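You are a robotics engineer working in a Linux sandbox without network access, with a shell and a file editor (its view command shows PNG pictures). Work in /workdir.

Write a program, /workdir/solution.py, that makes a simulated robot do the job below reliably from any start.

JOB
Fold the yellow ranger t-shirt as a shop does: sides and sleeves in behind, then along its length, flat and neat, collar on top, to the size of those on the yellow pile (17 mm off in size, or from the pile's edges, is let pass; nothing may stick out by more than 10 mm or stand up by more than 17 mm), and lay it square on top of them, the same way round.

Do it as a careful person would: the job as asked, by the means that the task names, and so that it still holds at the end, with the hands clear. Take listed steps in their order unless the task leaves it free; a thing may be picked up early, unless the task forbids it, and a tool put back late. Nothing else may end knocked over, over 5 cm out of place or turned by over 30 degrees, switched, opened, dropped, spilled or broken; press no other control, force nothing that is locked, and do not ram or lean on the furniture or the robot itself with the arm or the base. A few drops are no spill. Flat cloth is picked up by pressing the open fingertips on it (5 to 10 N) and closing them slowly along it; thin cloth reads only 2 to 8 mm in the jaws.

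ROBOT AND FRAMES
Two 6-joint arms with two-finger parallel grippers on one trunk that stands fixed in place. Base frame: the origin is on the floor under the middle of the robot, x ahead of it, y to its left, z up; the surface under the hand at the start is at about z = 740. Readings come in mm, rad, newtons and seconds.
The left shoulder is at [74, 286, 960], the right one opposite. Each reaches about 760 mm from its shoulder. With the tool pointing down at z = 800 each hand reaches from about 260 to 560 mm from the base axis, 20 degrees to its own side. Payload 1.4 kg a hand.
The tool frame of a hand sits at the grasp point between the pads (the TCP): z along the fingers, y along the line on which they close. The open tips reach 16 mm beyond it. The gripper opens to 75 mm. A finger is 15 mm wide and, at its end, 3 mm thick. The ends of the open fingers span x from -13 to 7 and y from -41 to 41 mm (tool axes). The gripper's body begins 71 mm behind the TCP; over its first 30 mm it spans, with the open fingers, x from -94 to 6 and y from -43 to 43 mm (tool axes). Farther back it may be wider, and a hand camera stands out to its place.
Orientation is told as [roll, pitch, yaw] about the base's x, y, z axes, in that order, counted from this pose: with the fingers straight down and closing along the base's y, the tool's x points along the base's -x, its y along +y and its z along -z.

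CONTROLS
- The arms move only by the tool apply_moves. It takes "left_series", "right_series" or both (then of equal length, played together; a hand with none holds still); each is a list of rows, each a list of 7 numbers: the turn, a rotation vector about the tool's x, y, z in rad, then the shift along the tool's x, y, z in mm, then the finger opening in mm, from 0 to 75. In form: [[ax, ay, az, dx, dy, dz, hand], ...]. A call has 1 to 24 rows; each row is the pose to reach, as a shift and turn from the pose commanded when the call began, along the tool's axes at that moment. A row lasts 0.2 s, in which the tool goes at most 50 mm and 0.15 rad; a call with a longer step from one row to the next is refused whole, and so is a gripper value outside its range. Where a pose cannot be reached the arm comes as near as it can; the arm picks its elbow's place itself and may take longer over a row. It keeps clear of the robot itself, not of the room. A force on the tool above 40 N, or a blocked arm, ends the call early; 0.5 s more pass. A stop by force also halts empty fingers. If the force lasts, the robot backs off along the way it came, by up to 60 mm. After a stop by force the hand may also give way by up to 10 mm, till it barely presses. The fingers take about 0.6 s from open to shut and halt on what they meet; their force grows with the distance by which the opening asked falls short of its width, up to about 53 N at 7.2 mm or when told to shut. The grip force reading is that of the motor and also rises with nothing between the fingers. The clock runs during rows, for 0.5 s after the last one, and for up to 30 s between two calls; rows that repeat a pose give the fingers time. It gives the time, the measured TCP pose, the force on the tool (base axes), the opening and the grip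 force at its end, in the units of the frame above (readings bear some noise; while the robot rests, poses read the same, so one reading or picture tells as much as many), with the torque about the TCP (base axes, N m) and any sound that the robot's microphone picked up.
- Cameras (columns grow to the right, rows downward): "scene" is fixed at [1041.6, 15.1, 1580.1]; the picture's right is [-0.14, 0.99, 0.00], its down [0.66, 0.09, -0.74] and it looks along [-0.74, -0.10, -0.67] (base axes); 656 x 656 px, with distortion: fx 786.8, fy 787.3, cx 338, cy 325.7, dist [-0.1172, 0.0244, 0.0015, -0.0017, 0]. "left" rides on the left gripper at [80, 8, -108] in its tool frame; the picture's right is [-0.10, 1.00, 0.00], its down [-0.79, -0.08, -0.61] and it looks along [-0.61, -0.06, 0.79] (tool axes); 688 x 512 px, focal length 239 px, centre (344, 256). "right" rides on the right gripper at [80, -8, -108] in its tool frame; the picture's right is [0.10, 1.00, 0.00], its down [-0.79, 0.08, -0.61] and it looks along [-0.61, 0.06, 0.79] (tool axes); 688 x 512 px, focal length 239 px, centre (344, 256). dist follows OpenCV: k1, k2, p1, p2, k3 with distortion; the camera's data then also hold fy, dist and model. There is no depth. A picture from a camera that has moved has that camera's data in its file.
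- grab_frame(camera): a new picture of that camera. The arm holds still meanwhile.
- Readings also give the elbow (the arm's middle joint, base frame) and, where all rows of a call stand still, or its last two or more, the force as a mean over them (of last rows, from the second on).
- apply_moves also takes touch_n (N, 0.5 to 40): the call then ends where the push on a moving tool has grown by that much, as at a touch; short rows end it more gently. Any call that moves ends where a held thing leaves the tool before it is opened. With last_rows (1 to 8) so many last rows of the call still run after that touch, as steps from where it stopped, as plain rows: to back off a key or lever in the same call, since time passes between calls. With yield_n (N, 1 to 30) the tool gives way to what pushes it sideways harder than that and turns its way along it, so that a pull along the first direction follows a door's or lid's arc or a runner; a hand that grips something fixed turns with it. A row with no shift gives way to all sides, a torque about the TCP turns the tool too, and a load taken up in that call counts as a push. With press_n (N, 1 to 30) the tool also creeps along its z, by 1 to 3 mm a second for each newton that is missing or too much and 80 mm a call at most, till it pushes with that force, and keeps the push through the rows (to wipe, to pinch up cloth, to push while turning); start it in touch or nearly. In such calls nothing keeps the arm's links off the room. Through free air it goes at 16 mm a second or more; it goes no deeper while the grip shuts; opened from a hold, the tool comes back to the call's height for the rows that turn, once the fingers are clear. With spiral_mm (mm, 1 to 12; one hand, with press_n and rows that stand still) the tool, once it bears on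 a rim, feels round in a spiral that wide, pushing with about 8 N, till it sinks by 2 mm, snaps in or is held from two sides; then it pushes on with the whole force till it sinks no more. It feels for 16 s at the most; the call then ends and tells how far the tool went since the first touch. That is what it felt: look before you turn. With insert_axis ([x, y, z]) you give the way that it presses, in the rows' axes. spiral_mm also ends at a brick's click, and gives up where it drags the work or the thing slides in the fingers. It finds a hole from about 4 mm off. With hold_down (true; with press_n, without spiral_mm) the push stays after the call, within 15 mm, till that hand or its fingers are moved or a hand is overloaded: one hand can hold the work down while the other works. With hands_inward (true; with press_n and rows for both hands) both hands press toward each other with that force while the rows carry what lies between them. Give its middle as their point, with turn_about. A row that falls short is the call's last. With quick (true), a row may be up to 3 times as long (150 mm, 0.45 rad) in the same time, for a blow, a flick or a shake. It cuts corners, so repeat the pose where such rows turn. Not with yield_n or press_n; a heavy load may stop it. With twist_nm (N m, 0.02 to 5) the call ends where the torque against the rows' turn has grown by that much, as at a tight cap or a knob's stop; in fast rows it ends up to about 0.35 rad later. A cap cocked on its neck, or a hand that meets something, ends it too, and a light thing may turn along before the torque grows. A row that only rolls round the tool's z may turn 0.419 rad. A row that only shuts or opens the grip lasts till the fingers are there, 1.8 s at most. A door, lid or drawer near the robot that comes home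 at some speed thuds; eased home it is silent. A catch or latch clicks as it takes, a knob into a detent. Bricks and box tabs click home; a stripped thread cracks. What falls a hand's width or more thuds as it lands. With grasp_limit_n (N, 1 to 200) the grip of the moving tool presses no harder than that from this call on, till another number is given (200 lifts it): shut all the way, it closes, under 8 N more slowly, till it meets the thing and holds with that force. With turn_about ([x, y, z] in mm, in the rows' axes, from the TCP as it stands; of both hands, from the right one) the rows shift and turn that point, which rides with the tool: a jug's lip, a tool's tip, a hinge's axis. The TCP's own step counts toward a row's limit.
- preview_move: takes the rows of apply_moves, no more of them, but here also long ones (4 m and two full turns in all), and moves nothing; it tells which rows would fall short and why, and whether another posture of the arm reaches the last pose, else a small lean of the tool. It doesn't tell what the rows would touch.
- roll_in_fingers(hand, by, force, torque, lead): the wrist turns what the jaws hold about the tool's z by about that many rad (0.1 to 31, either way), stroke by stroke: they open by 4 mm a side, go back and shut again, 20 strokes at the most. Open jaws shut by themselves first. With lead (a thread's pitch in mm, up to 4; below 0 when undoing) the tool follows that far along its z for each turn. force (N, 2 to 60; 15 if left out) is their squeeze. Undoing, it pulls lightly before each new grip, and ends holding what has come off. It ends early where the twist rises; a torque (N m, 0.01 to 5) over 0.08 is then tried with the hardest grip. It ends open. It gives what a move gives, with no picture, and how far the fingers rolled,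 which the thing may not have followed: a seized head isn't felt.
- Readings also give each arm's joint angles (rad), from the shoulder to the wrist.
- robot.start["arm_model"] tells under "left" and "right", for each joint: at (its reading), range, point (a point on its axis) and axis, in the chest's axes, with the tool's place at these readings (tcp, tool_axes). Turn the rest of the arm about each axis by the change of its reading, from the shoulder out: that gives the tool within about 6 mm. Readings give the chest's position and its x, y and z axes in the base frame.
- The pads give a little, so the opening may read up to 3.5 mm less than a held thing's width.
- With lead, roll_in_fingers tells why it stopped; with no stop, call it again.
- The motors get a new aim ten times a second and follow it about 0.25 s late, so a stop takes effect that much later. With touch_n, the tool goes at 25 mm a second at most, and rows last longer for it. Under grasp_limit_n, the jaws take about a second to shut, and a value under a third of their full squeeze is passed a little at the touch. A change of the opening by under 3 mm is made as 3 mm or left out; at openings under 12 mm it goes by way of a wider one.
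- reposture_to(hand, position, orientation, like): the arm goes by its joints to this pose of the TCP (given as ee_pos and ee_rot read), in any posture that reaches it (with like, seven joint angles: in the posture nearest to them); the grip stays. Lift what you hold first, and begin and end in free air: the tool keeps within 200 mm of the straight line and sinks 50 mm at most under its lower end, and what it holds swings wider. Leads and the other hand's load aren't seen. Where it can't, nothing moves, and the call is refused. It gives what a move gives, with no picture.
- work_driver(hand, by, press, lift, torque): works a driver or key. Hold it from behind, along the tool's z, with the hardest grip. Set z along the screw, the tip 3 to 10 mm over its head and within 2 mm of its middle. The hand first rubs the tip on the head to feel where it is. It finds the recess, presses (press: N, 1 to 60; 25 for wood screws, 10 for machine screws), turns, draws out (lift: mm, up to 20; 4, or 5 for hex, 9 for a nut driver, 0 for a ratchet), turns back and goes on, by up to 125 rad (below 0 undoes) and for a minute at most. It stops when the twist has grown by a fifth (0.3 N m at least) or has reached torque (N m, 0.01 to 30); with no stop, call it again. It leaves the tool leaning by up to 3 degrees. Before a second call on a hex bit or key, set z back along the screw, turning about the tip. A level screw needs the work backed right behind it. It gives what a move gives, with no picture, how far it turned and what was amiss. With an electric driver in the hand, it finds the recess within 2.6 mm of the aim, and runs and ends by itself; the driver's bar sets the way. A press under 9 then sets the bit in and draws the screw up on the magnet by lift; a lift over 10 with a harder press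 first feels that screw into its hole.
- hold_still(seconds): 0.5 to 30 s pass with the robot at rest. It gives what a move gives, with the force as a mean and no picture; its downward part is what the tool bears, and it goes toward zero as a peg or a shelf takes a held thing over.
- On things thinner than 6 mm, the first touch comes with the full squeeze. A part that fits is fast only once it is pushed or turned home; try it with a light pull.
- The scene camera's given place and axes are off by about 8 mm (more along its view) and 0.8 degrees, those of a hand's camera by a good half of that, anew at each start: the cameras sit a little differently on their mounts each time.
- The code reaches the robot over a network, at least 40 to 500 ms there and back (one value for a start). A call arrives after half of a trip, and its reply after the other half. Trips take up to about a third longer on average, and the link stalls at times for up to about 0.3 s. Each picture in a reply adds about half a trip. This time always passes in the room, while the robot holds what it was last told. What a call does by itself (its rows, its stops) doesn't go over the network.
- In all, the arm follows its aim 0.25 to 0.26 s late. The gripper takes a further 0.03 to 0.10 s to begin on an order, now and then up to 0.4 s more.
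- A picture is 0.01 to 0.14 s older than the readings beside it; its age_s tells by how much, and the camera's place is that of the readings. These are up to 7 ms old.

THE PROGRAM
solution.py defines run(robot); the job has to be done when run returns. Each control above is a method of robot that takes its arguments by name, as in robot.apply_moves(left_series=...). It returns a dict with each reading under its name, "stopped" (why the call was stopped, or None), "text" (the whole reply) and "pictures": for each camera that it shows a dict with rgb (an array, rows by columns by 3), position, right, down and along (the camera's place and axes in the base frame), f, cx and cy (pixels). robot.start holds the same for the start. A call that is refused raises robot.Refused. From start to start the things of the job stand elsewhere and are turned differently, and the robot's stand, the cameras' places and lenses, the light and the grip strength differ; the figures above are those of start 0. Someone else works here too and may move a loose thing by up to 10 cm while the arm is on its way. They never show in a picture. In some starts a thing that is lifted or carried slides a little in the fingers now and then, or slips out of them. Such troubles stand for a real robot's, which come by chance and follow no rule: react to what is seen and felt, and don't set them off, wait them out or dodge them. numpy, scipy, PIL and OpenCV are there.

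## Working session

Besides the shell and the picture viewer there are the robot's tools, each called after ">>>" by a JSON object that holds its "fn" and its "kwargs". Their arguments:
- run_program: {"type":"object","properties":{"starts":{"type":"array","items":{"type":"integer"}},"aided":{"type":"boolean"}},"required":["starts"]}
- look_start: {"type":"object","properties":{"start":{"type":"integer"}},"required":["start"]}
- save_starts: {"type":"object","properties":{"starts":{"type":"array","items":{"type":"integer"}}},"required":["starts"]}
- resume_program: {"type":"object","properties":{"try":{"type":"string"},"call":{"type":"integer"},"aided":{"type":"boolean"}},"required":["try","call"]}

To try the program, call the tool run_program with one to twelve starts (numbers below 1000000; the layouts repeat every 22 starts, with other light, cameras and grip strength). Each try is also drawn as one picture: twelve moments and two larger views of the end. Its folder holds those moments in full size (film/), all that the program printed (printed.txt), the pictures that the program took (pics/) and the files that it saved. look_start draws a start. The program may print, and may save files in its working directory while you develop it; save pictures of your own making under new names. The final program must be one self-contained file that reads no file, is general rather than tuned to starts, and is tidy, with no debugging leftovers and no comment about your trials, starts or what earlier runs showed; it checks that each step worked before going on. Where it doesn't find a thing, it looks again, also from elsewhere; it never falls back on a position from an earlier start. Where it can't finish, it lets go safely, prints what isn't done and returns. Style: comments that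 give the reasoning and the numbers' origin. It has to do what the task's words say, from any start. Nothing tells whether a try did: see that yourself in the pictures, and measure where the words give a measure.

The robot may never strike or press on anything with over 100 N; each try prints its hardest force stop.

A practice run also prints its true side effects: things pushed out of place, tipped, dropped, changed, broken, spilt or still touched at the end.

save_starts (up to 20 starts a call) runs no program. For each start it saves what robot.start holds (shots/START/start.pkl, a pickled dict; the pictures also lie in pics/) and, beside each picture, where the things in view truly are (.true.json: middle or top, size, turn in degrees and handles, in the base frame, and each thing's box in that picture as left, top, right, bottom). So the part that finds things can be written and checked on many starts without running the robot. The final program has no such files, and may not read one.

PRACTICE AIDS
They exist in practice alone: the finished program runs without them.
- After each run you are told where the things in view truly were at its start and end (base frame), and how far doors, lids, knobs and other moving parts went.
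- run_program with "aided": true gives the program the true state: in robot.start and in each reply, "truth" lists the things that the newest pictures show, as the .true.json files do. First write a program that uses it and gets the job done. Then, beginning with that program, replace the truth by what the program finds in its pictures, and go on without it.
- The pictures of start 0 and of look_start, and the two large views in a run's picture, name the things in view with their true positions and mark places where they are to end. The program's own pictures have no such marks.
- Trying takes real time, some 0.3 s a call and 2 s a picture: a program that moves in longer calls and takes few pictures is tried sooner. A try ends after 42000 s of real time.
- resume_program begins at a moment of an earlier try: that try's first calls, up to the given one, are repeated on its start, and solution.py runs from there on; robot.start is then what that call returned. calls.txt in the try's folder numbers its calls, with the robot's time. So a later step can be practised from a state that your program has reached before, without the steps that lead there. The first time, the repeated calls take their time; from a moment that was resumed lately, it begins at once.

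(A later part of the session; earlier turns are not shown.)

View /workdir/dev/m.png

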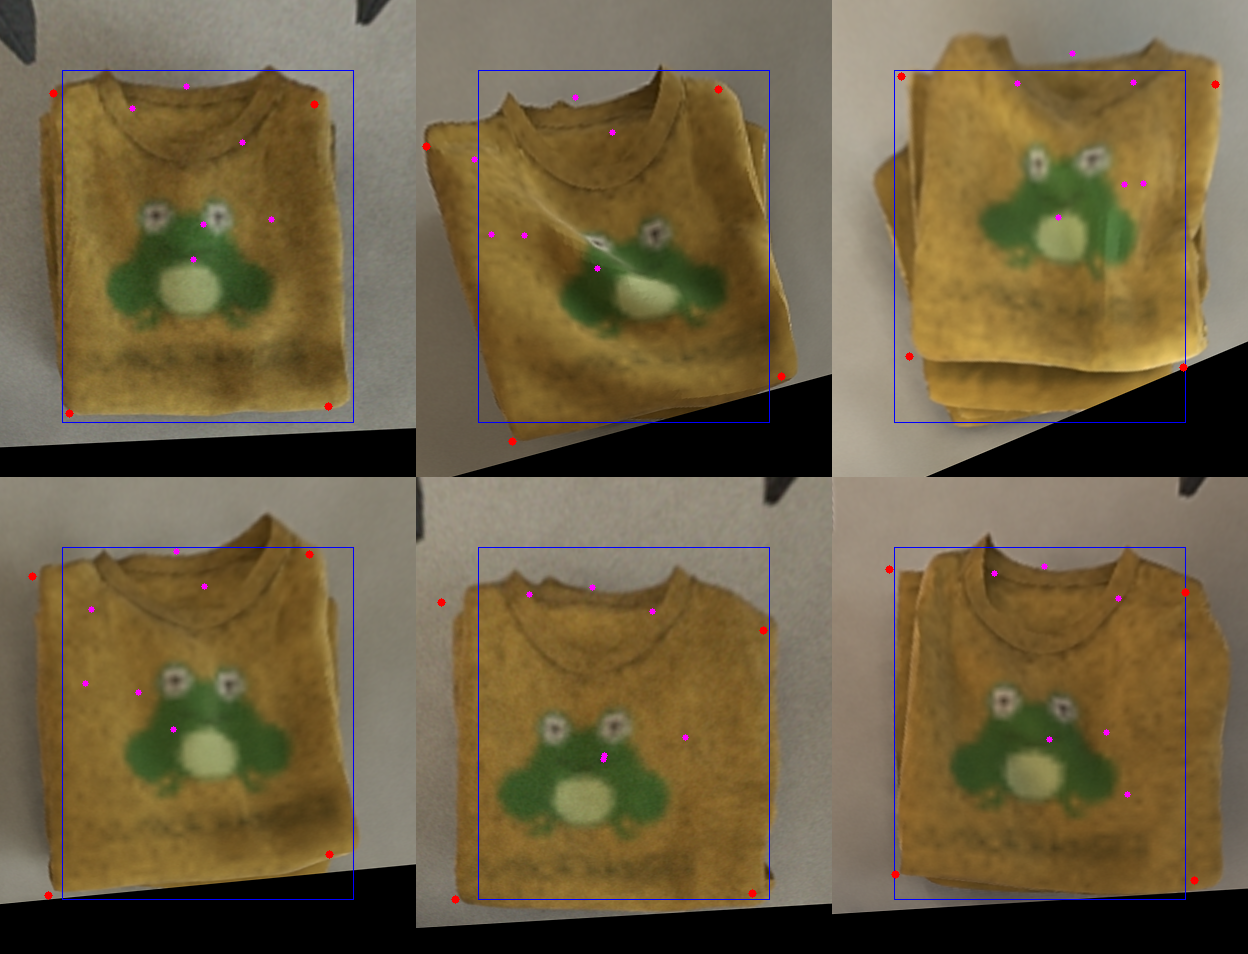

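```bash
cd /workdir; ls; wc -l src/*; cat src/d_job.py
```

```text
build.sh
callno.sh
dev
pics
res.sh
runs
shots
solution.py
src
start0
  162 src/a_geom.py
  263 src/b_vision.py
  266 src/c_rig.py
  412 src/d_job.py
  387 src/d_job_024.py
   66 src/dev.py
   96 src/hybrid.py
   16 src/look_test.py
   14 src/prev_test.py
 1682 total
# ----------------------------------------------------------------------- job

class Job:
    def __init__(self, robot):
        self.rig = Rig(robot)
        self.first_views = [View(hand, robot.start['pictures'][hand.name]) for hand in self.rig.hands]
        self.pile = None

    # ---- finding things

    def find_shirt(self):
        """Find the spread shirt, and calibrate both hands on it."""
        rig = self.rig
        guess = SPREAD.search(self.first_views, TABLE)[0].at(220, 0)
        for spot in (np.clip(guess, (380, -200), (540, 200)), (450, 0), (450, 200), (450, -200)):
            for hand in rig.hands:
                hand.recalibrate(NO_ERROR)
            views = [rig.look(hand, np.array(spot, float), rad(-75 * hand.side)) for hand in rig.hands]
            shirt, score = SPREAD.search(views, TABLE)
            D.say('search', shirt, score)  #dev
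            if score < 0.5:
                continue
            shirt = calibrate(views, shirt)
            # Views from several sides and heights tell the joints' offsets apart.
            for hand in rig.hands[::-1]:
                for a, b, yaw, distance in ((200, 0, 45, 440), (60, 120, 10, 270), (320, 150, -60, 270)):
                    views.append(rig.look(hand, shirt.at(a, b * hand.side), rad(yaw * hand.side), distance))
            shirt = calibrate(views, shirt)
            outlines = [view.outline(TABLE)[:2] for view in views]
            seen = SPREAD.fit(shirt, *map(np.vstack, zip(*outlines)), reach=())[1]
            # A view that disagrees means that the shirt was moved meanwhile.
            agree = min(SPREAD.agreement(shirt, *outline) for outline in outlines)
            D.say('shirt', shirt, 'seen', seen, 'agree', agree)  #dev
            if seen > 0.85 and agree > 0.6:
                self.shirt, self.views = shirt, views
                return
        raise Failed('the spread shirt was not found')

    def find_pile(self, taken):
        """Find the pile and the way its collars point; taken outlines other cloth."""
        views, z = self.first_views + self.views, PILE_TOP - 12
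        spot = self.pile.middle if self.pile else ON_PILE.search(views, z, [taken])[0].origin
        for spot, yaw in ((spot, 0), (spot, -50), ((400, -450), 50), ((400, -650), 0)):
            view = self.rig.look(self.rig.right, np.array(spot, float), rad(yaw), 380, z)
            rough, score = ON_PILE.search([view], z, [taken])
            if score > 0.5 and norm(rough.origin - spot) > 40:
                view = self.rig.look(self.rig.right, rough.origin, rad(yaw), 380, z)
                rough, score = ON_PILE.search([view], z, [taken])
            frog = view.print_middle(rough.origin, PILE_TOP)
            D.say('pile search', rough, score, frog)  #dev
            if score < 0.6 or frog is None:
                continue
            points, normals, _ = view.outline(z)
            near = (abs(rough.local(points)) < 140).all(1) & ((normals * (points - rough.origin)).sum(1) > 50)
            # The print lies 30 mm from the middle, away from the collar.
            pile = Oblong(points[near], normals[near], rough.angle)
            pile = Oblong(points[near], normals[near], bearing(pile.middle - frog))
            D.say('pile', pile, pile.local(frog).round())  #dev
            if (abs([pile.length, pile.width] - FOLDED) < 30).all():
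                self.pile = pile
                return
        raise Failed('the pile was not found')

    def cloth_seen(self, xy, z, yaw, reach):
        """Edge points and normals of the shirt round a place, from a new picture."""
        view = self.rig.look(self.rig.right, xy, yaw, 440, z)
        points, normals, _ = view.outline(z)
        off_pile = np.ones(len(points), bool)
        for height in (TABLE, (TABLE + PILE_TOP) / 2, PILE_TOP):
            q = self.pile.local(view.on_plane(view.edge, height)) - [FOLDED[0] / 2, 0]
            off_pile &= (abs(q) > FOLDED / 2 + 15).any(1)
        keep = off_pile & (norm(points - xy) < reach)
        return points[keep], normals[keep]

    # ---- folding

    def fold_line(self, side):
        """The least awkward grips on one side's fold line: their strain, side, and a station for each hand."""
        rig, shirt = self.rig, self.shirt
        total, grips = 0, {}
        # Each hand grips as near its end of the line, as square to it and as upright as it can.
        for hand, places in zip((rig.right, rig.left)[::side], ((40, 50, 60, 70), (380, 365, 350, 335))):
            options = []
            for a, twist, lean in product(places, rad([0, 15, 30]), rad(np.arange(-24, 41, 4))):
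                yaw = shirt.angle + side * twist
                k = np.r_[shirt.at(a, side * FOLD_LINE), TABLE, yaw, lean * unit(yaw)]
                beyond = -min(0, hand.slack(k), hand.clearance(moved(k, z=-25)))
                options.append((abs(a - places[0]) / 100 + twist + 2 * lean**2 + 20 * beyond, k))
            strain, grips[hand] = min(options, key=lambda option: option[0])
            total += strain
        return total, side, grips

    def pinch_up(self, grips, opening, anchor=np.zeros(2), least=2.4):
        """Pinch, and try again wider and harder with a hand that has too little in its jaws."""
        for more in range(4):
            self.rig.pinch(grips, opening + 3 * more, anchor, press=7 + more)
            grips = {hand: k for hand, k in grips.items() if hand.gap < least}
            if not grips:
                return
            self.rig.play({hand: [(hand.key, opening)] * 2 for hand in grips})
        raise Failed('the fingers got no hold of the cloth')

    def turn_over(self):
        """Pick the shirt up along one fold line and lay it down on its face: that side ends behind."""
        rig, shirt = self.rig, self.shirt
        _, side, grips = min(map(self.fold_line, (1, -1)))
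        self.side = side
        self.hem_hand, self.collar_hand = hem_hand, collar_hand = grips
        D.say('side', side, [(shirt.local(k[:2]).round(), np.degrees(k[3:]).round()) for k in grips.values()])  #dev
        aside = {hem_hand: side * shirt.v * rad(35), collar_hand: 0}
        rig.park(collar_hand)
        for hand, k in grips.items():
            rig.jump(hand, hand.station(k[:2], TABLE + 60, k[3], k[4:]))
            self.pinch_up({hand: k}, 46)
            if hand is hem_hand:
                # The near hand leans out of the way of the other arm.
                rig.go({hand: [hand.station(hand.key[:2], TABLE + 15, k[3], k[4:] + aside[hand])]})
        a_hem, a_collar = (shirt.local(k[:2])[0] for k in grips.values())
        half, middle = (a_collar - a_hem) / 2, (grips[hem_hand][:2] + grips[collar_hand][:2]) / 2
        # The shirt is laid across the table, where both hands reach all of it.
        pile_edge = max(self.pile.at(a, FOLDED[1] / 2)[1] for a in (0, FOLDED[0]))
        self.work_y = max(0, pile_edge + 272)
        angle = rad(80) * side
        laid = Frame(np.array([490, self.work_y + 5]) - 215 * unit(angle), angle)
        back, inward = side * laid.v, -side * shirt.v
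        end = laid.at(a_hem + half, 0) - back * (FOLD_LINE - 23)
        hang = end + 380 * back

        def both(steps):
            ways = {hem_hand: [], collar_hand: []}
            for xy, share, height in steps:
                yaw = shirt.angle + share * (angle - shirt.angle)
                for hand, end_a in ((hem_hand, -half), (collar_hand, half)):
                    lean = (grips[hand][4:] + aside[hand]) * (1 - share) * (hand is hem_hand)
                    ways[hand].append(hand.station(xy + end_a * unit(yaw), TABLE + height,
                                                   grips[hand][3] + yaw - shirt.angle, lean))
            return ways

        rig.go(both([(middle + 10 * inward, 0, 50), (middle + 40 * inward, 0.15, 180),
                     ((middle + hang) / 2 + 25 * inward, 0.55, 310), (hang, 1, 365)]), speed=170, dwell=2)
        D.say('held', hem_hand.gap, collar_hand.gap)  #dev
        rig.go(both([(hang + (end + 15 * back - hang) * s, 1, 10 + 310 * (1 - s)) for s in (.1, .25, .5, .75, 1)]
                    + [(end, 1, 3)]))
        rig.release(rig.hands, -back, sweep=12)
        self.shirt = laid

    def fold_second_side(self):
        """Fold the near side and its sleeve over the back, to the width of the pile's shirts."""
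        rig, side = self.rig, self.side
        points, normals = self.cloth_seen(self.shirt.at(215, 140 * side), TABLE + 2, self.shirt.angle - side * np.pi / 2, 400)
        D.name('S')  #dev
        open_half = side * self.shirt.local(points)[:, 1] > -45
        shirt, seen = SPREAD.fit(self.shirt, points[open_half], normals[open_half])
        q, n = shirt.local(points) * [1, side], shirt.local(normals + shirt.origin) * [1, side]
        first = [-np.median(q[(abs(q[:, 0] - a) < 50) & (n[:, 1] < -0.7) & (q[:, 1] < 0), 1]) for a in (70, 340)]
        sleeve = q[(abs(q[:, 0] - 340) < 60) & (q[:, 1] < 300)]
        tip = sleeve[sleeve[:, 1] > sleeve[:, 1].max() - 4].mean(0)
        D.say('after S', shirt, 'seen', seen, 'first', np.round(first), 'tip', tip.round())  #dev
        if seen < 0.3 or tip[1] < 215 or not all(75 < b < 120 for b in first):
            raise Failed('the shirt did not come to lie flat on its face')
        out = side * shirt.v
        folds = np.clip(FOLDED[1] - np.array(first) + [-1, 2], 84, 110)
        edges = {self.hem_hand: shirt.at(35, side * 166), self.collar_hand: shirt.at(tip[0] - 10, side * (tip[1] - 8))}
        held, yaws = {}, {self.hem_hand: shirt.angle, self.collar_hand: shirt.angle - side * np.pi}
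        rig.bring({hand: hand.station(edge - 10 * out, TABLE + 60, yaws[hand]) for hand, edge in edges.items()})
        for hand, edge in edges.items():
            offset = rig.view(hand).edge_beyond(edge, out, TABLE)
            D.say('edge', hand.name, offset)  #dev
            # No more than 30 mm of the edge go into the jaws: so short a piece springs flat again.
            held[hand] = edge + ((offset or 0) - 30) * out
            self.pinch_up({hand: hand.station(held[hand] + 20 * out, TABLE, yaws[hand], level=True)}, 40, -out, least=1.5)
        ways = {}
        for (hand, xy), fold, rest in zip(held.items(), folds, (4, 9)):
            a, b = shirt.local(xy) * [1, side]
            radius = b - fold
            ways[hand] = [hand.station(shirt.at(a, side * (fold + radius * np.cos(np.pi * s) + 4 * s)),
                                       TABLE + rest * s + (0.6 * radius + 8) * np.sin(np.pi * s), yaws[hand])
                          for s in np.linspace(0.2, 1, 8)]
        rig.go(ways, speed=120)
        rig.release(rig.hands, -out, sweep=22)
        self.shirt = shirt

    def measure_strip(self, expected):
        strip = Oblong(*self.cloth_seen(expected.at(215, 0), TABLE + 5, (expected.angle - rad(30)) % np.pi - rad(60), 300), expected.angle)
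        D.say('strip', strip, [(round(strip.side_at(a, 1)), round(strip.side_at(a, -1))) for a in (40, 215, 380)])  #dev
        return strip

    def swing_round(self):
        """Slide the strip round under two fingertips, till the collar points at the robot."""
        rig, side = self.rig, self.side
        strip = self.measure_strip(self.shirt)
        D.name('B')  #dev
        angle = rad(186) * side
        goal = np.array([460, max(-35 * side, self.work_y - 22 if self.work_y else -35)])

        def ends(s, heights):
            now = Frame(strip.at(215, 0) * (1 - s) + goal * s, strip.angle + (angle - strip.angle) * s)
            stretch = 4 * min(4 * s, 1)
            collar, hem = self.collar_hand, self.hem_hand
            return {collar: collar.station(now.at(160 + stretch, 0), heights[collar], now.angle - side * np.pi,
                                           (0, -side * rad(15) * s)),
                    hem: hem.station(now.at(-180 - stretch, 0), heights[hem],
                                     strip.angle - side * np.pi / 2 + (angle - strip.angle) * 0.7 * s)}

        stations = ends(0, {self.collar_hand: TABLE + 6, self.hem_hand: TABLE + 2})
        rig.bring({hand: moved(k, z=60) for hand, k in stations.items()})
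        heights = rig.touch_down(stations, load=10, opening=13)
        steps = [ends(s, heights) for s in np.linspace(0.1, 1, 10)]
        rig.go({hand: [step[hand] for step in steps] for hand in rig.hands}, speed=120)
        rig.go({hand: [hand.station(hand.key[:2], hand.key[2] + 70, hand.key[3], hand.key[4:])] for hand in rig.hands})
        angle -= rad(10) * side
        self.shirt = Frame(goal - 215 * unit(angle), angle)

    def fold_in_half(self):
        """Take the shoulders and lay them over onto the hem."""
        rig = self.rig
        strip = self.measure_strip(self.shirt)
        D.name('R')  #dev
        ahead = wrap(strip.angle - np.pi)
        grabbed, inset, lift, pull, height, rest, tilt, sweep, dip, over, wider = D.var('H', (28, 22, 170, 50, 130, 18, 30, 22, 8, 12, 6))
        across = {hand: strip.side_at(385, -hand.side) + inset * hand.side for hand in rig.hands}

        def station(hand, a, z, level=False, wider=0, tilt=0):
            # The hands stand side by side only if they lean apart.
            return hand.station(strip.at(a, across[hand] - wider * hand.side), z, ahead - hand.side * np.pi / 2,
                                hand.side * strip.v * rad(33) + strip.u * rad(tilt), level)

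        held, empty = {}, rig.hands
        rig.bring({hand: station(hand, 425, TABLE + 60, wider=20) for hand in rig.hands})
        # One fingertip lands on the shoulder, the other on the table, some 5 mm lower.
        # The hand's true tilt is known to a few degrees only, so further tries vary it.
        for dip, depth in ((dip, grabbed), (3, grabbed + 12), (12, grabbed + 4), (6, grabbed + 20)):
            for hand in empty:
                offset = rig.view(hand).edge_beyond(strip.at(425, across[hand]), strip.u, TABLE + 2)
                D.say('edge', hand.name, offset)  #dev
                held[hand] = 425 + (offset or 0) - depth
            rig.pinch({hand: station(hand, held[hand] + 20, TABLE + 1, level=True, tilt=-dip) for hand in empty}, 40, -strip.u)
            empty = [hand for hand in empty if hand.gap < 1.5]
            if not empty:
                break
            rig.play({hand: [(hand.key, 40)] * 2 for hand in empty})
            rig.go({hand: [moved(hand.key, z=30), station(hand, 425, TABLE + 60, wider=20)] for hand in empty})
        else:
            raise Failed('the fingers got no hold of the shoulders')
        # Lifting draws the strip nearer, so that the hem comes well within reach.
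        rig.go({hand: [station(hand, a + da, TABLE + z, wider=wider) for da, z in (
            (0.3 * pull, 0.5 * lift), (pull, lift), (-60, (lift + height) / 2), (-130, height))] for hand, a in held.items()}, speed=120)
        drawn = [rig.view(hand).edge_beyond(strip.at(70, 0), -strip.u, TABLE, reach=90) for hand in rig.hands]
        D.name('halfH')  #dev
        D.say('drawn', drawn)  #dev
        hem = 70 - np.mean([x for x in drawn if x is not None] or [70 - pull - 0.4 * lift])
        ways = {}
        for hand, a in held.items():
            end = hem + 414 - over - a
            ways[hand] = [station(hand, a, TABLE + z, wider=wider, tilt=tilt * share) for a, z, share in (
                (end + 70, 0.75 * height, 0.3), (end + 15, 0.3 * height + 14, 0.8), (end, rest, 1))]
        rig.go(ways, speed=120)
        rig.release(rig.hands, -strip.u, sweep=sweep, opening=30)
        self.shirt = Frame(strip.at(hem + 220, 0), ahead)

    def measure_packet(self):
        packet = Oblong(*self.cloth_seen(self.shirt.at(110, 0), TABLE + 10, rad(30), 220), self.shirt.angle)
        D.say('packet', packet)  #dev
        return packet

    # ---- onto the pile

    def off_pile(self, points):
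        """How far points lie outside the pile's outline."""
        return norm(np.maximum(abs(self.pile.local(points) - [FOLDED[0] / 2, 0]) - FOLDED / 2, 0))

    def headroom(self, hand, k):
        """How far the hand's body and camera stay above the table and the pile, less a margin."""
        p, R = pose_of(k)
        points = p + HAND_CORNERS @ R.T
        ground = np.clip(PILE_TOP - 2 * np.maximum(self.off_pile(points[:, :2]) - 20, 0), TABLE, None)
        return (points[:, 2] - ground).min() - 8

    def lay_on_pile(self):
        rig, hand = self.rig, self.rig.right
        self.find_pile(self.shirt.world(np.array([(-20, 120), (260, 120), (260, -120), (-20, -120)])))
        packet, pile = self.measure_packet(), self.pile
        D.name('H')  #dev
        depth, lift, lift1, ell, longest, off, share = D.var('T', (45, 55, 90, 190, 200, 38, 0.5))
        lean = rad(55)
        grip = np.array([0, max(packet.side_at(30, -1), -98)]) + (5 + depth) * unit(rad(40))
        p0 = packet.world(grip)
        p1 = pile.world(grip + [(pile.length - packet.length) / 2, 0])

        def jaws(xy, z, heading, opening, lean, plain=False):
            """The lower fingertip at xy, z."""
            k = np.r_[xy, z, heading + inward - np.pi / 2 + roll, unit(heading + inward) * lean]
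            k[:3] += pose_of(k)[1][:, 1] * opening / 2
            return k if plain else hand.station(k[:2], k[2], k[3], k[4:])

        options = []
        for inward, roll, last in product(rad([40, 30, 20, 10, 0]), rad([0, 15]), rad([45, 35, 25])):
            depth = grip[0] / np.cos(inward) - 4 * np.sin(2 * inward)
            start, away = packet.world(grip - (depth + 24) * unit(inward)), p1 - (depth + 28) * unit(pile.angle + inward)
            ks = [jaws(start, z, packet.angle, 60, lean, True) for z in (TABLE - 10, TABLE + 60)] + [
                jaws(p1, PILE_TOP + 12, pile.angle, 0, last, True), jaws(away, PILE_TOP + 15, pile.angle, 38, last, True)]
            ease = min(self.headroom(hand, moved(ks[0], z=10)) / 200, *(min(hand.slack(k), hand.clearance(k)) for k in ks))
            options.append((min(ease, 0) * 10 + (inward - roll) * .3 + last * .5, inward, roll, last, depth, ease))
        _, inward, roll, last, depth, ease = max(options)
        D.say('OPT', np.degrees([inward, roll, last]).round(), round(ease, 2))
        start = packet.world(grip - (depth + 24) * unit(inward))
        at = lambda xy, z, opening=60: jaws(xy, z, packet.angle, opening, lean)
        rig.jump(hand, at(start, TABLE + 60))
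        z = rig.touch_down({hand: at(start, TABLE)}, load=0, opening=60, depth=12)[hand] - at(start, 0)[2]
        rig.skim(hand, at(start, z + 2), at(p0, z + 2))
        rig.play({hand: [(at(p0, z - 3 + (60 - width) * 0.1, width), width) for width in (50, 40, 30, 18, 0, 0)]})
        D.say('PINCH right T op 60 gap', hand.gap)
        D.shot(rig, 'under', 'right')
        off = rad(off)
        rear = grip + ell * unit(off)
        Q, Q1 = packet.world(rear), p1 + ell * unit(pile.angle + off)
        first, final = packet.angle + off, pile.angle + off
        Qb = Q1 + unit(final) * 50
        entry = final + share * (bearing(Q - Qb) - final)
        D.rear(rig, Q)

        def towing(Q, heading, left):
            """The station that trails the rear, at Q, with so far left to go."""
            top = PILE_TOP + np.interp(left, (50, 150), (lift1, lift))
            gap = self.off_pile(Q - unit(heading) * (ell - 25))
            z = max(top - 0.7 * max(gap - 30, 0), TABLE + 40)
            ground = PILE_TOP - min(0.7 * self.off_pile(Q), 60)
            reach = ell - 0.35 * (z - ground - 15)
            k = jaws(Q - unit(heading) * reach, z, heading - off, 0, last if gap < 30 else rad(45))
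            return moved(k, z=max(0, -self.headroom(hand, k))), reach

        for lead in range(longest, 39, -20):
            Qa, s = Qb + unit(entry) * min(lead, 0.55 * norm(Q - Qb)), np.linspace(0, 1, 30)[:, None]
            route = np.vstack([(1 - s)**2 * Q + 2 * s * (1 - s) * Qa + s**2 * Qb, Q1])
            togo = np.r_[0, np.cumsum(norm(np.diff(route[::-1], axis=0)))]
            point = lambda left: np.array([np.interp(left, togo, x[::-1]) for x in route.T])
            course = lambda left: bearing(point(left + 1) - point(max(left - 30, 0)))
            if min(hand.slack(towing(point(left), course(left), left)[0]) for left in np.arange(0, togo[-1], 25)) > -0.02:
                break
        D.say('WAY', lead, round(togo[-1]), 'turn', np.degrees(entry - final).round())

        def swing(Q, start, end, left):
            return [towing(Q, heading, left)[0] for heading in np.linspace(start, end, 2 + int(abs(end - start) / 0.25))[1:]]

        stops = [left for left in (260, 200, 145, 95, 50, 22, 0) if left < togo[-1] - 20]
        path = [jaws(p0, TABLE + 25, packet.angle, 0, rad(55))] + swing(Q, first, course(togo[-1]), togo[-1])
        path += [towing(point(left), course(left), left)[0] for left in np.linspace(togo[-1], stops[0], 8)[1:]]
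        rig.go({hand: path}, speed=120)
        for left, then in zip(stops, stops[1:] + [None]):
            tip = hand.where()
            D.shot(rig, 'probe', 'right')
            true = D.rear(rig, plan=point(left))
            heading, reach = bearing(true - tip[:2]), towing(point(left), course(left), left)[1]
            Q = tip[:2] + reach * unit(heading)
            D.pics[-1][2].update(rear=true, tip=tip, left=left, plan=point(left), packet=dict(packet.__dict__), pile=dict(pile.__dict__), rear0=rear); D.name('probe2')
            D.say('PROBE', left, 'z', round(tip[2] - PILE_TOP), 'err', Frame(point(left), course(left)).local(true).round(), 'range', round(norm(true - tip[:2]) - reach), 'pile', D.pile['centre'][:2], D.pile['yaw'] + 90)
            if then is None:
                break
            aim = course(left) + np.clip(wrap(bearing(Q - point(then)) - course(left)), -rad(22), rad(22))
            there = Q - unit(aim) * ((Q - point(then)) @ unit(course(left))) / np.cos(aim - course(left))
            rig.go({hand: swing(Q, heading, aim, left) + [towing(there, aim, then)[0]] + swing(there, aim, course(then), then)}, speed=120)
        k = hand.key
        rig.go({hand: [jaws(k[:2] + (p1 - k[:2]) * s, k[2] + (PILE_TOP + 12 - k[2]) * z, pile.angle, 0, last) for s, z in ((0.55, 0.4), (0.9, 0.75), (1, 1))]}, speed=100)
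        D.shot(rig, 'down', 'right')
        k, w = hand.key, unit(pile.angle + inward)
        c = pose_of(k)[1][:, 1]
        c = c * np.sign(c[2])
        wide = moved(k, 14 * c[:2], 14 * c[2])
        rig.play({hand: [(moved(k, 6 * c[:2], 6 * c[2]), 22), (wide, 38), (wide, 38)]})
        rig.go({hand: [hand.station(wide[:2] - w * d, wide[2] + z, wide[3], wide[4:] * share) for d, z, share in ((20, 0, 1), (depth + 10, 3, 1), (depth + 28, 10, 1), (depth + 30, 50, .7), (depth + 15, 100, .4))]}, speed=120)
        self.placed = True

    def measure_placed(self):
        pile, z = self.pile, PILE_TOP + 14
        points, normals, _ = self.rig.look(self.rig.right, pile.middle, pile.angle + rad(D.var('Y', 0)), 350, z).outline(z)
        D.name('end')  #dev
        near = norm(points - pile.middle) < 200
        placed = Oblong(points[near], normals[near], pile.angle)
        D.say('placed', placed, 'off', pile.local(placed.middle).round(), np.degrees(placed.angle - pile.angle).round(1))
        return placed

    def square_up(self):
        rig, hand, pile = self.rig, self.rig.right, self.pile
        placed = self.measure_placed()
        spots = [(a, -78) for a in (150, 85, 25)] + [(a, 78) for a in (25, 85, 150)]
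        stations = [moved(hand.station(placed.at(a, b), PILE_TOP + 62, pile.angle), z=-60) for a, b in spots]
        rig.jump(hand, moved(stations[0], z=60))
        rig.go({hand: [moved(k, z=z) for k in stations for z in (50, 20, -4, 20, 50)]}, opening=14, speed=120)
        self.measure_placed()
        rig.look(hand, pile.middle, rad(60), 300, PILE_TOP)
        D.name('end2')


FOLD_LINE = 100


def run(robot):
    D.V = D.start // 22
    try:
        job, done = D.resume(robot)
        if not job:
            job = Job(robot)
            job.find_shirt()
            job.find_pile(job.shirt.world((SHIRT - [220, 0]) * 1.1 + [220, 0]))
        for step in STEPS[done:]:
            D.save(job, step)
            if step == D.var('STOP', 0):
                job.measure_packet(); D.name('H')
                break
            getattr(job, step)()
    except Exception as e:
        D.say(traceback.format_exc()); print('EXC', str(e)[:80])
```

```bash
cd /workdir; cat src/c_rig.py; cat src/dev.py; cat build.sh res.sh callno.sh
```

```text
# -------------------------------------------------------------------- motion

class Hand:
    """One arm: its latest readings, its errors, and the station it was last sent to."""

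    def __init__(self, name, start):
        self.name, self.side, self.error = name, SIDE[name], NO_ERROR
        self.read(start)
        p, R = self.reading
        place, axes = camera_pose(start['pictures'][name])
        self.mount = (R.T @ (place - p), R.T @ axes)
        self.key, self.opening = station_of(p, R), 75.0

    def read(self, reply):
        self.reading = (np.array(reply[self.name + '_ee_pos'], float),
                        Rotation.from_euler('xyz', reply[self.name + '_ee_rot']).as_matrix() @ STRAIGHT_DOWN)
        self.gap = reply[self.name + '_finger_gap']

    def true_pose(self, p, R):
        return displaced(p, R, *posture(self.name, p, R)[2:], self.error)

    def command(self, k):
        """The pose to ask for, so that the hand truly gets to the station."""
        p, R = pose_of(k)
        return displaced(p, R, *posture(self.name, p, R)[2:], -self.error)

    def recalibrate(self, error):
        asked = self.command(self.key)
        self.error = error
        self.key = station_of(*self.true_pose(*asked), self.key[3])

    def where(self):
        return station_of(*self.true_pose(*self.reading), self.key[3])

    def joints(self, k):
        """The joint readings at a station, as the robot counts them."""
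        q = posture(self.name, *self.command(k))[1]
        return [-self.side * q[0], q[1], 0.0, q[2], q[3], np.pi / 2 + self.side * q[4], -self.side * q[5]]

    def slack(self, k):
        """How far a station is inside the arm's limits, about in rad; negative if outside."""
        stretch, q, _, _ = posture(self.name, *self.command(k))
        return min((502 - stretch) / 200, q[1] + 1.4, 2.95 - q[2], 1.48 - abs(q[3]), 1.98 - abs(q[5]))

    def clearance(self, k):
        """How far the camera and the wrist stay from the beam that carries the arms, on slack's scale."""
        p, R = self.command(k)
        return min(norm(np.maximum((p + R @ point)[[0, 2]] - BEAM_EDGE, 0)) - radius
                   for point, radius in ((self.mount[0], 32), (WRIST, 58))) / 200

    def first_in_reach(self, stations):
        tried = []
        for k in stations:
            tried.append((self.slack(k), k))
            if tried[-1][0] >= 0:
                break
        return max(tried, key=lambda t: t[0])[1]

    def outward(self, xy):
        return unit(bearing(xy - BASE[self.name]))

    def station(self, xy, z, yaw, lean=(0, 0), level=False):
        """The station with the least extra outward lean that brings it into reach.

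        With level, the hand leans only about its closing line, so that both tips
        stay at one height, as a pinch needs."""
        out = self.outward(np.array(xy))
        if level:
            out = unit(yaw) * np.sign(unit(yaw) @ out)
        return self.first_in_reach(np.r_[xy, z, yaw, lean + extra * out]
                                   for extra in np.arange(0, 0.8 if level else 1.1, 0.04))


class Rig:
    """Both arms, moved from station to station."""

    def __init__(self, robot):
        self.robot = robot
        self.left, self.right = self.hands = [Hand(name, robot.start) for name in HANDS]
        self.reply = robot.start  #dev

    def other(self, hand):
        return self.left if hand is self.right else self.right

    def take_in(self, reply):
        for hand in self.hands:
            hand.read(reply)
        self.reply = reply  #dev
        return reply

    def jump(self, hand, k):
        """Go by the joints through free air, or straight if the robot finds no such way."""
        if hand.slack(k) < -0.1:
            D.say('UNREACHABLE', hand.name, k.round(2), hand.slack(k))  #dev
            raise Failed('the %s hand cannot reach its place' % hand.name)
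        p, R = hand.command(k)
        try:
            # The hand's errors hold only for the posture that they were measured in.
            self.take_in(self.robot.reposture_to(
                hand=hand.name, position=p.tolist(), like=[float(q) for q in hand.joints(k)],
                orientation=Rotation.from_matrix(R @ STRAIGHT_DOWN).as_euler('xyz').tolist()))
            hand.key = k.copy()
            D.note(self, [hand])  #dev
            if norm(np.array(self.reply[hand.name + '_joint angles']) - hand.joints(k)) > 0.3: D.say('POSTURE', self.reply[hand.name + '_joint angles'], np.round(hand.joints(k), 2))  #dev
        except self.robot.Refused as e:
            D.say('REFUSED jump', hand.name, k.round(2), hand.slack(k), e)  #dev
            self.go({hand: [k]})

    def bring(self, stations):
        """Bring both hands to their stations after a look, the looking hand first, as it is in the other's way."""
        for hand in self.right, self.left:
            self.jump(hand, stations[hand])

    def play(self, rows, **options):
        """Run rows of (station, opening) for each hand; False if the robot stopped them."""
        count = len(next(iter(rows.values())))
        for first in range(0, count, 24):
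            series = {}
            for hand, path in rows.items():
                p0, R0 = hand.command(hand.key)
                poses = [(*hand.command(k), opening) for k, opening in path[first:first + 24]]
                series[hand.name + '_series'] = [
                    [*turn_vector(R0.T @ R).tolist(), *(R0.T @ (p - p0)).tolist(), float(opening)]
                    for p, R, opening in poses]
                if min(hand.slack(k) for k, _ in path[first:first + 24:2]) < -0.04: D.bad(hand, path)  #dev
            reply = self.take_in(self.robot.apply_moves(**series, **options))
            row = re.search(r'row (\d+)', reply['stopped'] or '')
            last = min(count, first + (int(row.group(1)) if row else 24)) - 1
            for hand, path in rows.items():
                hand.key, hand.opening = path[last][0].copy(), path[last][1]
            D.note(self, rows)  #dev
            for hand in rows:
                short = hand.name + ' hand out of reach' in reply['text']
                if reply['stopped'] or (short and norm((hand.where() - hand.key)[:3]) > 15):
                    hand.key = hand.where()
            if reply['stopped']:
                # Cloth that settles in the jaws is also reported as lost, so the
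                # move goes on, and the caller checks the grip afterwards.
                if 'left the tool' not in reply['stopped'] or options:
                    return False
                return self.go({hand: [k for k, _ in path[last:]] for hand, path in rows.items()},
                               opening={hand: path[-1][1] for hand, path in rows.items()})
        return True

    def go(self, ways, speed=150, opening=None, dwell=0, **options):
        """Move through each hand's list of stations, all hands in step."""
        ways = {hand: np.array([hand.key, *way]) for hand, way in ways.items()}
        need = 1e-3
        for way in ways.values():
            poses = [pose_of(k) for k in way]
            # A row lasts 0.2 s and may go 50 mm and 0.15 rad; a margin is kept.
            need = np.maximum(need, [max(norm(q - p) / min(0.2 * speed, 40), norm(turn_vector(R.T @ S)) / 0.12)
                                     for (p, R), (q, S) in zip(poses, poses[1:])])
        marks = np.r_[0, np.cumsum(need)]
        times = np.r_[np.linspace(0, marks[-1], int(np.ceil(marks[-1])) + 1)[1:], [marks[-1]] * dwell]
        rows = {}
        for hand, way in ways.items():
            width = hand.opening if opening is None else opening[hand] if isinstance(opening, dict) else opening
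            rows[hand] = [(np.array([np.interp(t, marks, x) for x in way.T]), width) for t in times]
        return self.play(rows, **options)

    def park(self, hand):
        """High up and to its own side, out of the other hand's way and view."""
        k = hand.station((300, 430 * hand.side), 1010, rad(-30 * hand.side))
        if norm((hand.key - k)[:3]) > 40:
            self.jump(hand, k)

    def view(self, hand):
        reply = self.robot.grab_frame(camera=hand.name)
        D.keep(self, hand, reply)  #dev
        return View(hand, reply['pictures'][hand.name])

    def look(self, hand, xy, yaw, distance=440, z=TABLE, alone=True):
        """A picture of a place from as nearly straight above as the arm reaches."""
        if alone:
            self.park(self.other(hand))
        # The middle of the part of the picture that the fingers leave free.
        sight = np.array([-np.sin(rad(11)), 0, np.cos(rad(11))])

        def aimed(tilt):
            k = np.r_[0, 0, 0, yaw, tilt * hand.outward(xy) - rad(11) * unit(yaw)]
            p, R = pose_of(k)
            k[:3] = np.r_[xy, z] - distance * R @ sight - R @ hand.mount[0] - p
            return k

        self.jump(hand, hand.first_in_reach(map(aimed, sorted(np.arange(-0.4, 1.0, 0.04), key=abs))))
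        if hand.opening < 75:
            self.play({hand: [(hand.key, 75.0)] * 2})
        return self.view(hand)

    def pinch(self, grips, opening, anchor=np.zeros(2), press=7):
        """Press the open tips on the cloth at the stations, from above, and gather the cloth between them.

        The finger on the side of anchor stays where it is while the other comes to it.
        Two hands pinch together only as mirror images, as they share the push's axis."""
        self.go({hand: [moved(k, z=30), moved(k, z=12)] for hand, k in grips.items()}, opening=opening)
        # Most of what the joints' friction leaves over is taken out on the last stretch.
        low = {}
        for hand, k in grips.items():
            miss = np.clip((hand.key - hand.where())[:3], -10, 10)
            low[hand] = moved(k, 0.8 * miss[:2], 3 + 0.5 * miss[2])
        self.go({hand: [k] for hand, k in low.items()})
        # A leaning hand skids along its lean as the soft joints give, so it pushes against that.
        axes = {hand: np.r_[-0.7 * k[4:], -1] for hand, k in low.items()}
        axis = np.mean([hand.command(k)[1].T @ axes[hand] for hand, k in low.items()], 0)
        push = dict(press_n=press, insert_axis=(axis / norm(axis)).tolist())
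        self.play({hand: [(k, opening)] * 3 for hand, k in low.items()}, **push)
        # Steps of 7 mm close slowly; under 12 mm the gripper can only be shut outright.
        # The tiny shuffle keeps the tool moving, so that the push is kept up.
        widths = [*np.linspace(opening, 13, round((opening - 13) / 7) + 1)[1:], 0, 0]
        pressed = self.play({hand: [(moved(k, anchor * (opening - width) / 2 + 0.7 * (i % 2 == 0) * unit(k[3])), width)
                                    for i, width in enumerate(widths)] for hand, k in low.items()}, **push)
        if not pressed or max(hand.gap for hand in grips) > 12:
            self.play({hand: [(hand.key, 0)] * 2 for hand in grips})
        # The push has sunk the commanded pose by some 30 mm, the arm being soft.
        self.go({hand: [moved(hand.key, -36 * axis[:2], 36) if pressed else moved(hand.key, z=8)]
                 for hand, axis in axes.items()})
        for hand, axis in axes.items():
            if pressed:
                hand.key[:3] += (hand.key[2] - hand.where()[2] - 4) * axis
            D.say('PINCH', hand.name, 'op', opening, 'gap', hand.gap)  #dev

    def touch_down(self, stations, load, opening, depth=22):
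        """Sink past the expected touch, then ease back to load mm beyond it; gives that height."""
        self.go({hand: [moved(k, z=10)] for hand, k in stations.items()}, opening=opening)
        self.go({hand: [moved(k, z=-depth)] for hand, k in stations.items()}, speed=45)
        heights = {hand: hand.where()[2] - load for hand in stations}
        self.go({hand: [moved(k, z=heights[hand] - k[2])] for hand, k in stations.items()})
        return heights

    def skim(self, hand, start, end):
        """Slide a leaning fingertip forward just over the table, on which it would dig in.

        The joints' friction lets the hand wander by 5 mm, so its height is put right step by step."""
        share, rise = 0, 6
        for _ in range(14):
            k = start + share * (end - start)
            free = self.go({hand: [moved(k, z=rise)]}, speed=60, **(dict(touch_n=12) if share else {}))
            miss = k[2] - hand.where()[2]
            if not free:
                start, end, rise = moved(start, z=0.5), moved(end, z=0.5), max(rise + 2, 6)
                self.go({hand: [moved(hand.key, z=8)]})
            elif share == 1:
                return
            elif share or miss < 1:
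                share, rise = min(1, share + 0.2), rise + 0.8 * min(miss, 2) - 2 * (share == 0)
            else:
                rise += 2
        raise Failed('the finger did not get under the shirt')

    def release(self, hands, away, sweep, opening=28):
        """Let pinched cloth go so that its standing ridge falls over toward away.

        The finger on that side opens while the other stays; then that one strokes the ridge over."""
        rows = {}
        for hand in hands:
            side = pose_of(hand.key)[1][:, 1]
            side = side * np.sign(side[:2] @ away)
            side[2] = max(side[2], 0)
            rows[hand] = [(moved(hand.key, side[:2] * width / 2, side[2] * width / 2), width)
                          for width in (opening / 2, opening)]
        self.play(rows)
        self.go({hand: [hand.station(hand.key[:2] + away * sweep * share, hand.key[2] + rise, hand.key[3], hand.key[4:])
                        for share, rise in ((0.5, 5), (1, 10), (1, 40), (0.5, 80))] for hand in hands}, speed=130)


import os, pickle, time, sys, traceback
class Dev:
    def __init__(s):
        s.log=open('log.txt','w'); s.t0=time.time(); s.pics=[]; s.t=0; s.truth=None; s.pile=None
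        m=re.search(r'start(\d+)',os.getcwd()); s.start=int(m.group(1)) if m else -1
    def say(s,*a): print('%5.1f w%4d'%(s.t,time.time()-s.t0),*a,file=s.log,flush=True)
    def who(s):
        n=[]; f=sys._getframe(2)
        while f and len(n)<2:
            if f.f_code.co_name not in('play','go','view','note','keep','<listcomp>','look'): n.append(f.f_code.co_name)
            f=f.f_back
        return '/'.join(n[::-1])
    def note(s,rig,hs):
        r=rig.reply; s.t=r['t']; f=lambda a:','.join('%d'%x for x in np.round(a))
        s.say(s.who(),'|',' | '.join('%s %s e %s F %s g %.1f'%(h.name[0],f(h.where()[:3]),f((h.where()-h.key)[:3]),f(r[h.name+'_wrist_force']),h.gap) for h in hs),(r['stopped'] or '')[:70],[l[:110] for l in r['text'].split('\n') if 'short' in l or 'sound' in l] or '')
    def keep(s,rig,hand,r,name=None,cam=None):
        cam=cam or hand.name; p=dict(r['pictures'][cam]); name=name or s.who().split('/')[-1]
        p['raw']={k:v for k,v in p.items() if k!='rgb'}; p['error']=hand.error.copy(); p['mount']=hand.mount; p['truth']=r.get('truth'); p['key']=hand.key.copy()
        if cam!='scene':
            v=View.__new__(View); v.hand=hand; v.focal=p['f']; c,A=camera_pose(p); R=A@hand.mount[1].T; v.tool=(c-R@hand.mount[0],R); v.joints=posture(hand.name,*v.tool)[2:]
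            c,A,f=v.camera(); p.update(position=c,right=A[:,0],down=A[:,1],along=A[:,2],f=f)
        s.pics.append((name,cam,p)); pickle.dump(s.pics,open('pics.pkl','wb'))
        for t in r.get('truth') or []:
            if 'ranger' in t['name']: s.truth=t
            if 'folded' in t['name'] and t['centre'][2]>785: s.pile=t
    def shot(s,rig,name,*cams):
        for c in cams: s.keep(rig,rig.left if c=='left' else rig.right,rig.robot.grab_frame(camera=c),name,c)
        s.tell(name)
    def name(s,name):
        s.pics[-1]=(name,)+s.pics[-1][1:]; pickle.dump(s.pics,open('pics.pkl','wb')); s.tell(name)
    def tell(s,name):
        t=s.truth; f=lambda a:str(np.array(a).astype(int).tolist()).replace(' ','')
        if t: s.say('TRUE',name,'top',t['top_z'],'c',f(t['centre']),'own',f(t['own_corners']),'neck',f(t['neck']),'hd',s.heading(t),'cor',f(np.array(t['corners'])[:,:2]),'pile',s.pile and (f(s.pile['centre']),s.pile['yaw']+90))
    def heading(s,t):
        c=np.array(t['corners'])[:,:2]; e=np.roll(c,-1,0)-c; return round(np.degrees(np.angle(((e[:,0]+1j*e[:,1])**4).sum())/4),1)
    def bad(s,hand,path):
        k=min((k for k,_ in path),key=hand.slack); st,q,_,_=posture(hand.name,*hand.command(k)); v=[(502-st)/200,q[1]+1.4,2.95-q[2],1.48-abs(q[3]),1.98-abs(q[5])]
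        s.say('PATH slack',hand.name[0],round(min(v),2),'s2346'[int(np.argmin(v))],k[:3].round(),np.degrees(k[3:]).round())
    def rear(s,rig,Q=None,plan=None):
        if s.truth is None: s.pile={'centre':[0,0],'yaw':0}; return plan
        t=s.truth; h=np.array(t['own_corners'])[:2,:2]; f=Frame((h.mean(0)+np.array(t['neck'][:2]))/2,bearing(h[0]-h[1]))
        if Q is not None: s.q=f.local(Q)
        return f.world(s.q)
    def pick(s,*a): return a[s.V%len(a)]
    def save(s,job,step):
        F=lambda f:(type(f).__name__,dict(f.__dict__)); d={k:(('F',)+F(v) if isinstance(v,Frame) else ('H',v.name) if isinstance(v,Hand) else ('V',v)) for k,v in job.__dict__.items() if k not in('rig','views','first_views')}
        pickle.dump((d,[dict(h.__dict__) for h in job.rig.hands],s.t),open('state_%s.pkl'%step,'wb')); s.say('STATE',step)
    def resume(s,robot):
        t0=robot.start['t']
        if t0<5: return None,0
        import glob
        f=[f for f in sorted(glob.glob('/workdir/runs/*_start%d/state_*.pkl'%s.start)) if abs(pickle.load(open(f,'rb'))[2]-t0)<0.06][0]; s.say('RESUMED',f); s.t=t0
        d,hs,t=pickle.load(open(f,'rb')); job=Job.__new__(Job); rig=job.rig=Rig.__new__(Rig); rig.robot=robot; rig.reply=robot.start; rig.hands=[]
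        for x in hs: h=Hand.__new__(Hand); h.__dict__=x; rig.hands.append(h)
        rig.left,rig.right=rig.hands; job.views=job.first_views=[]; s.V=int(re.search(r'(\d+)_start',os.getcwd()).group(1))-BASE_RUN
        for k,v in d.items():
            if v[0]=='F': C=globals()[v[1]]; x=C.__new__(C); x.__dict__=v[2]
            else: x=getattr(rig,v[1]) if v[0]=='H' else v[1]
            setattr(job,k,x)
        return job,STEPS.index(f.split('state_')[1][:-4])
    def var(s,name,default):
        v=VARS.get(name); v=default if v is None else v[s.V%len(v)]
        if name not in('STOP','Y'): s.say('VAR',name,v)
        return v
VARS={}; BASE_RUN=0; STEPS=['turn_over','fold_second_side','swing_round','fold_in_half','lay_on_pile','square_up']
D=Dev()
# build.sh main.py : development build
cd /workdir; cat src/a_geom.py src/b_vision.py src/c_rig.py src/dev.py "$@" > solution.py
# res.sh 'python VARS dict': build for resuming; variants count from the next run number
cd /workdir; bash build.sh src/d_job.py; echo "VARS=$1; BASE_RUN=$(( 10#$(ls runs | sort | tail -1 | cut -c1-3) + 1 ))" >> solution.py; tail -1 solution.py
cd /workdir; for r in "$@"; do echo -n "$r: "; grep STATE runs/$r/log.txt | while read t a b c d; do n=$(awk -v t=$t '$2+0<=t+0.05{n=$1} END{print n}' runs/$r/calls.txt); echo -n "${d:-$c}=$n "; done; echo; done
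```

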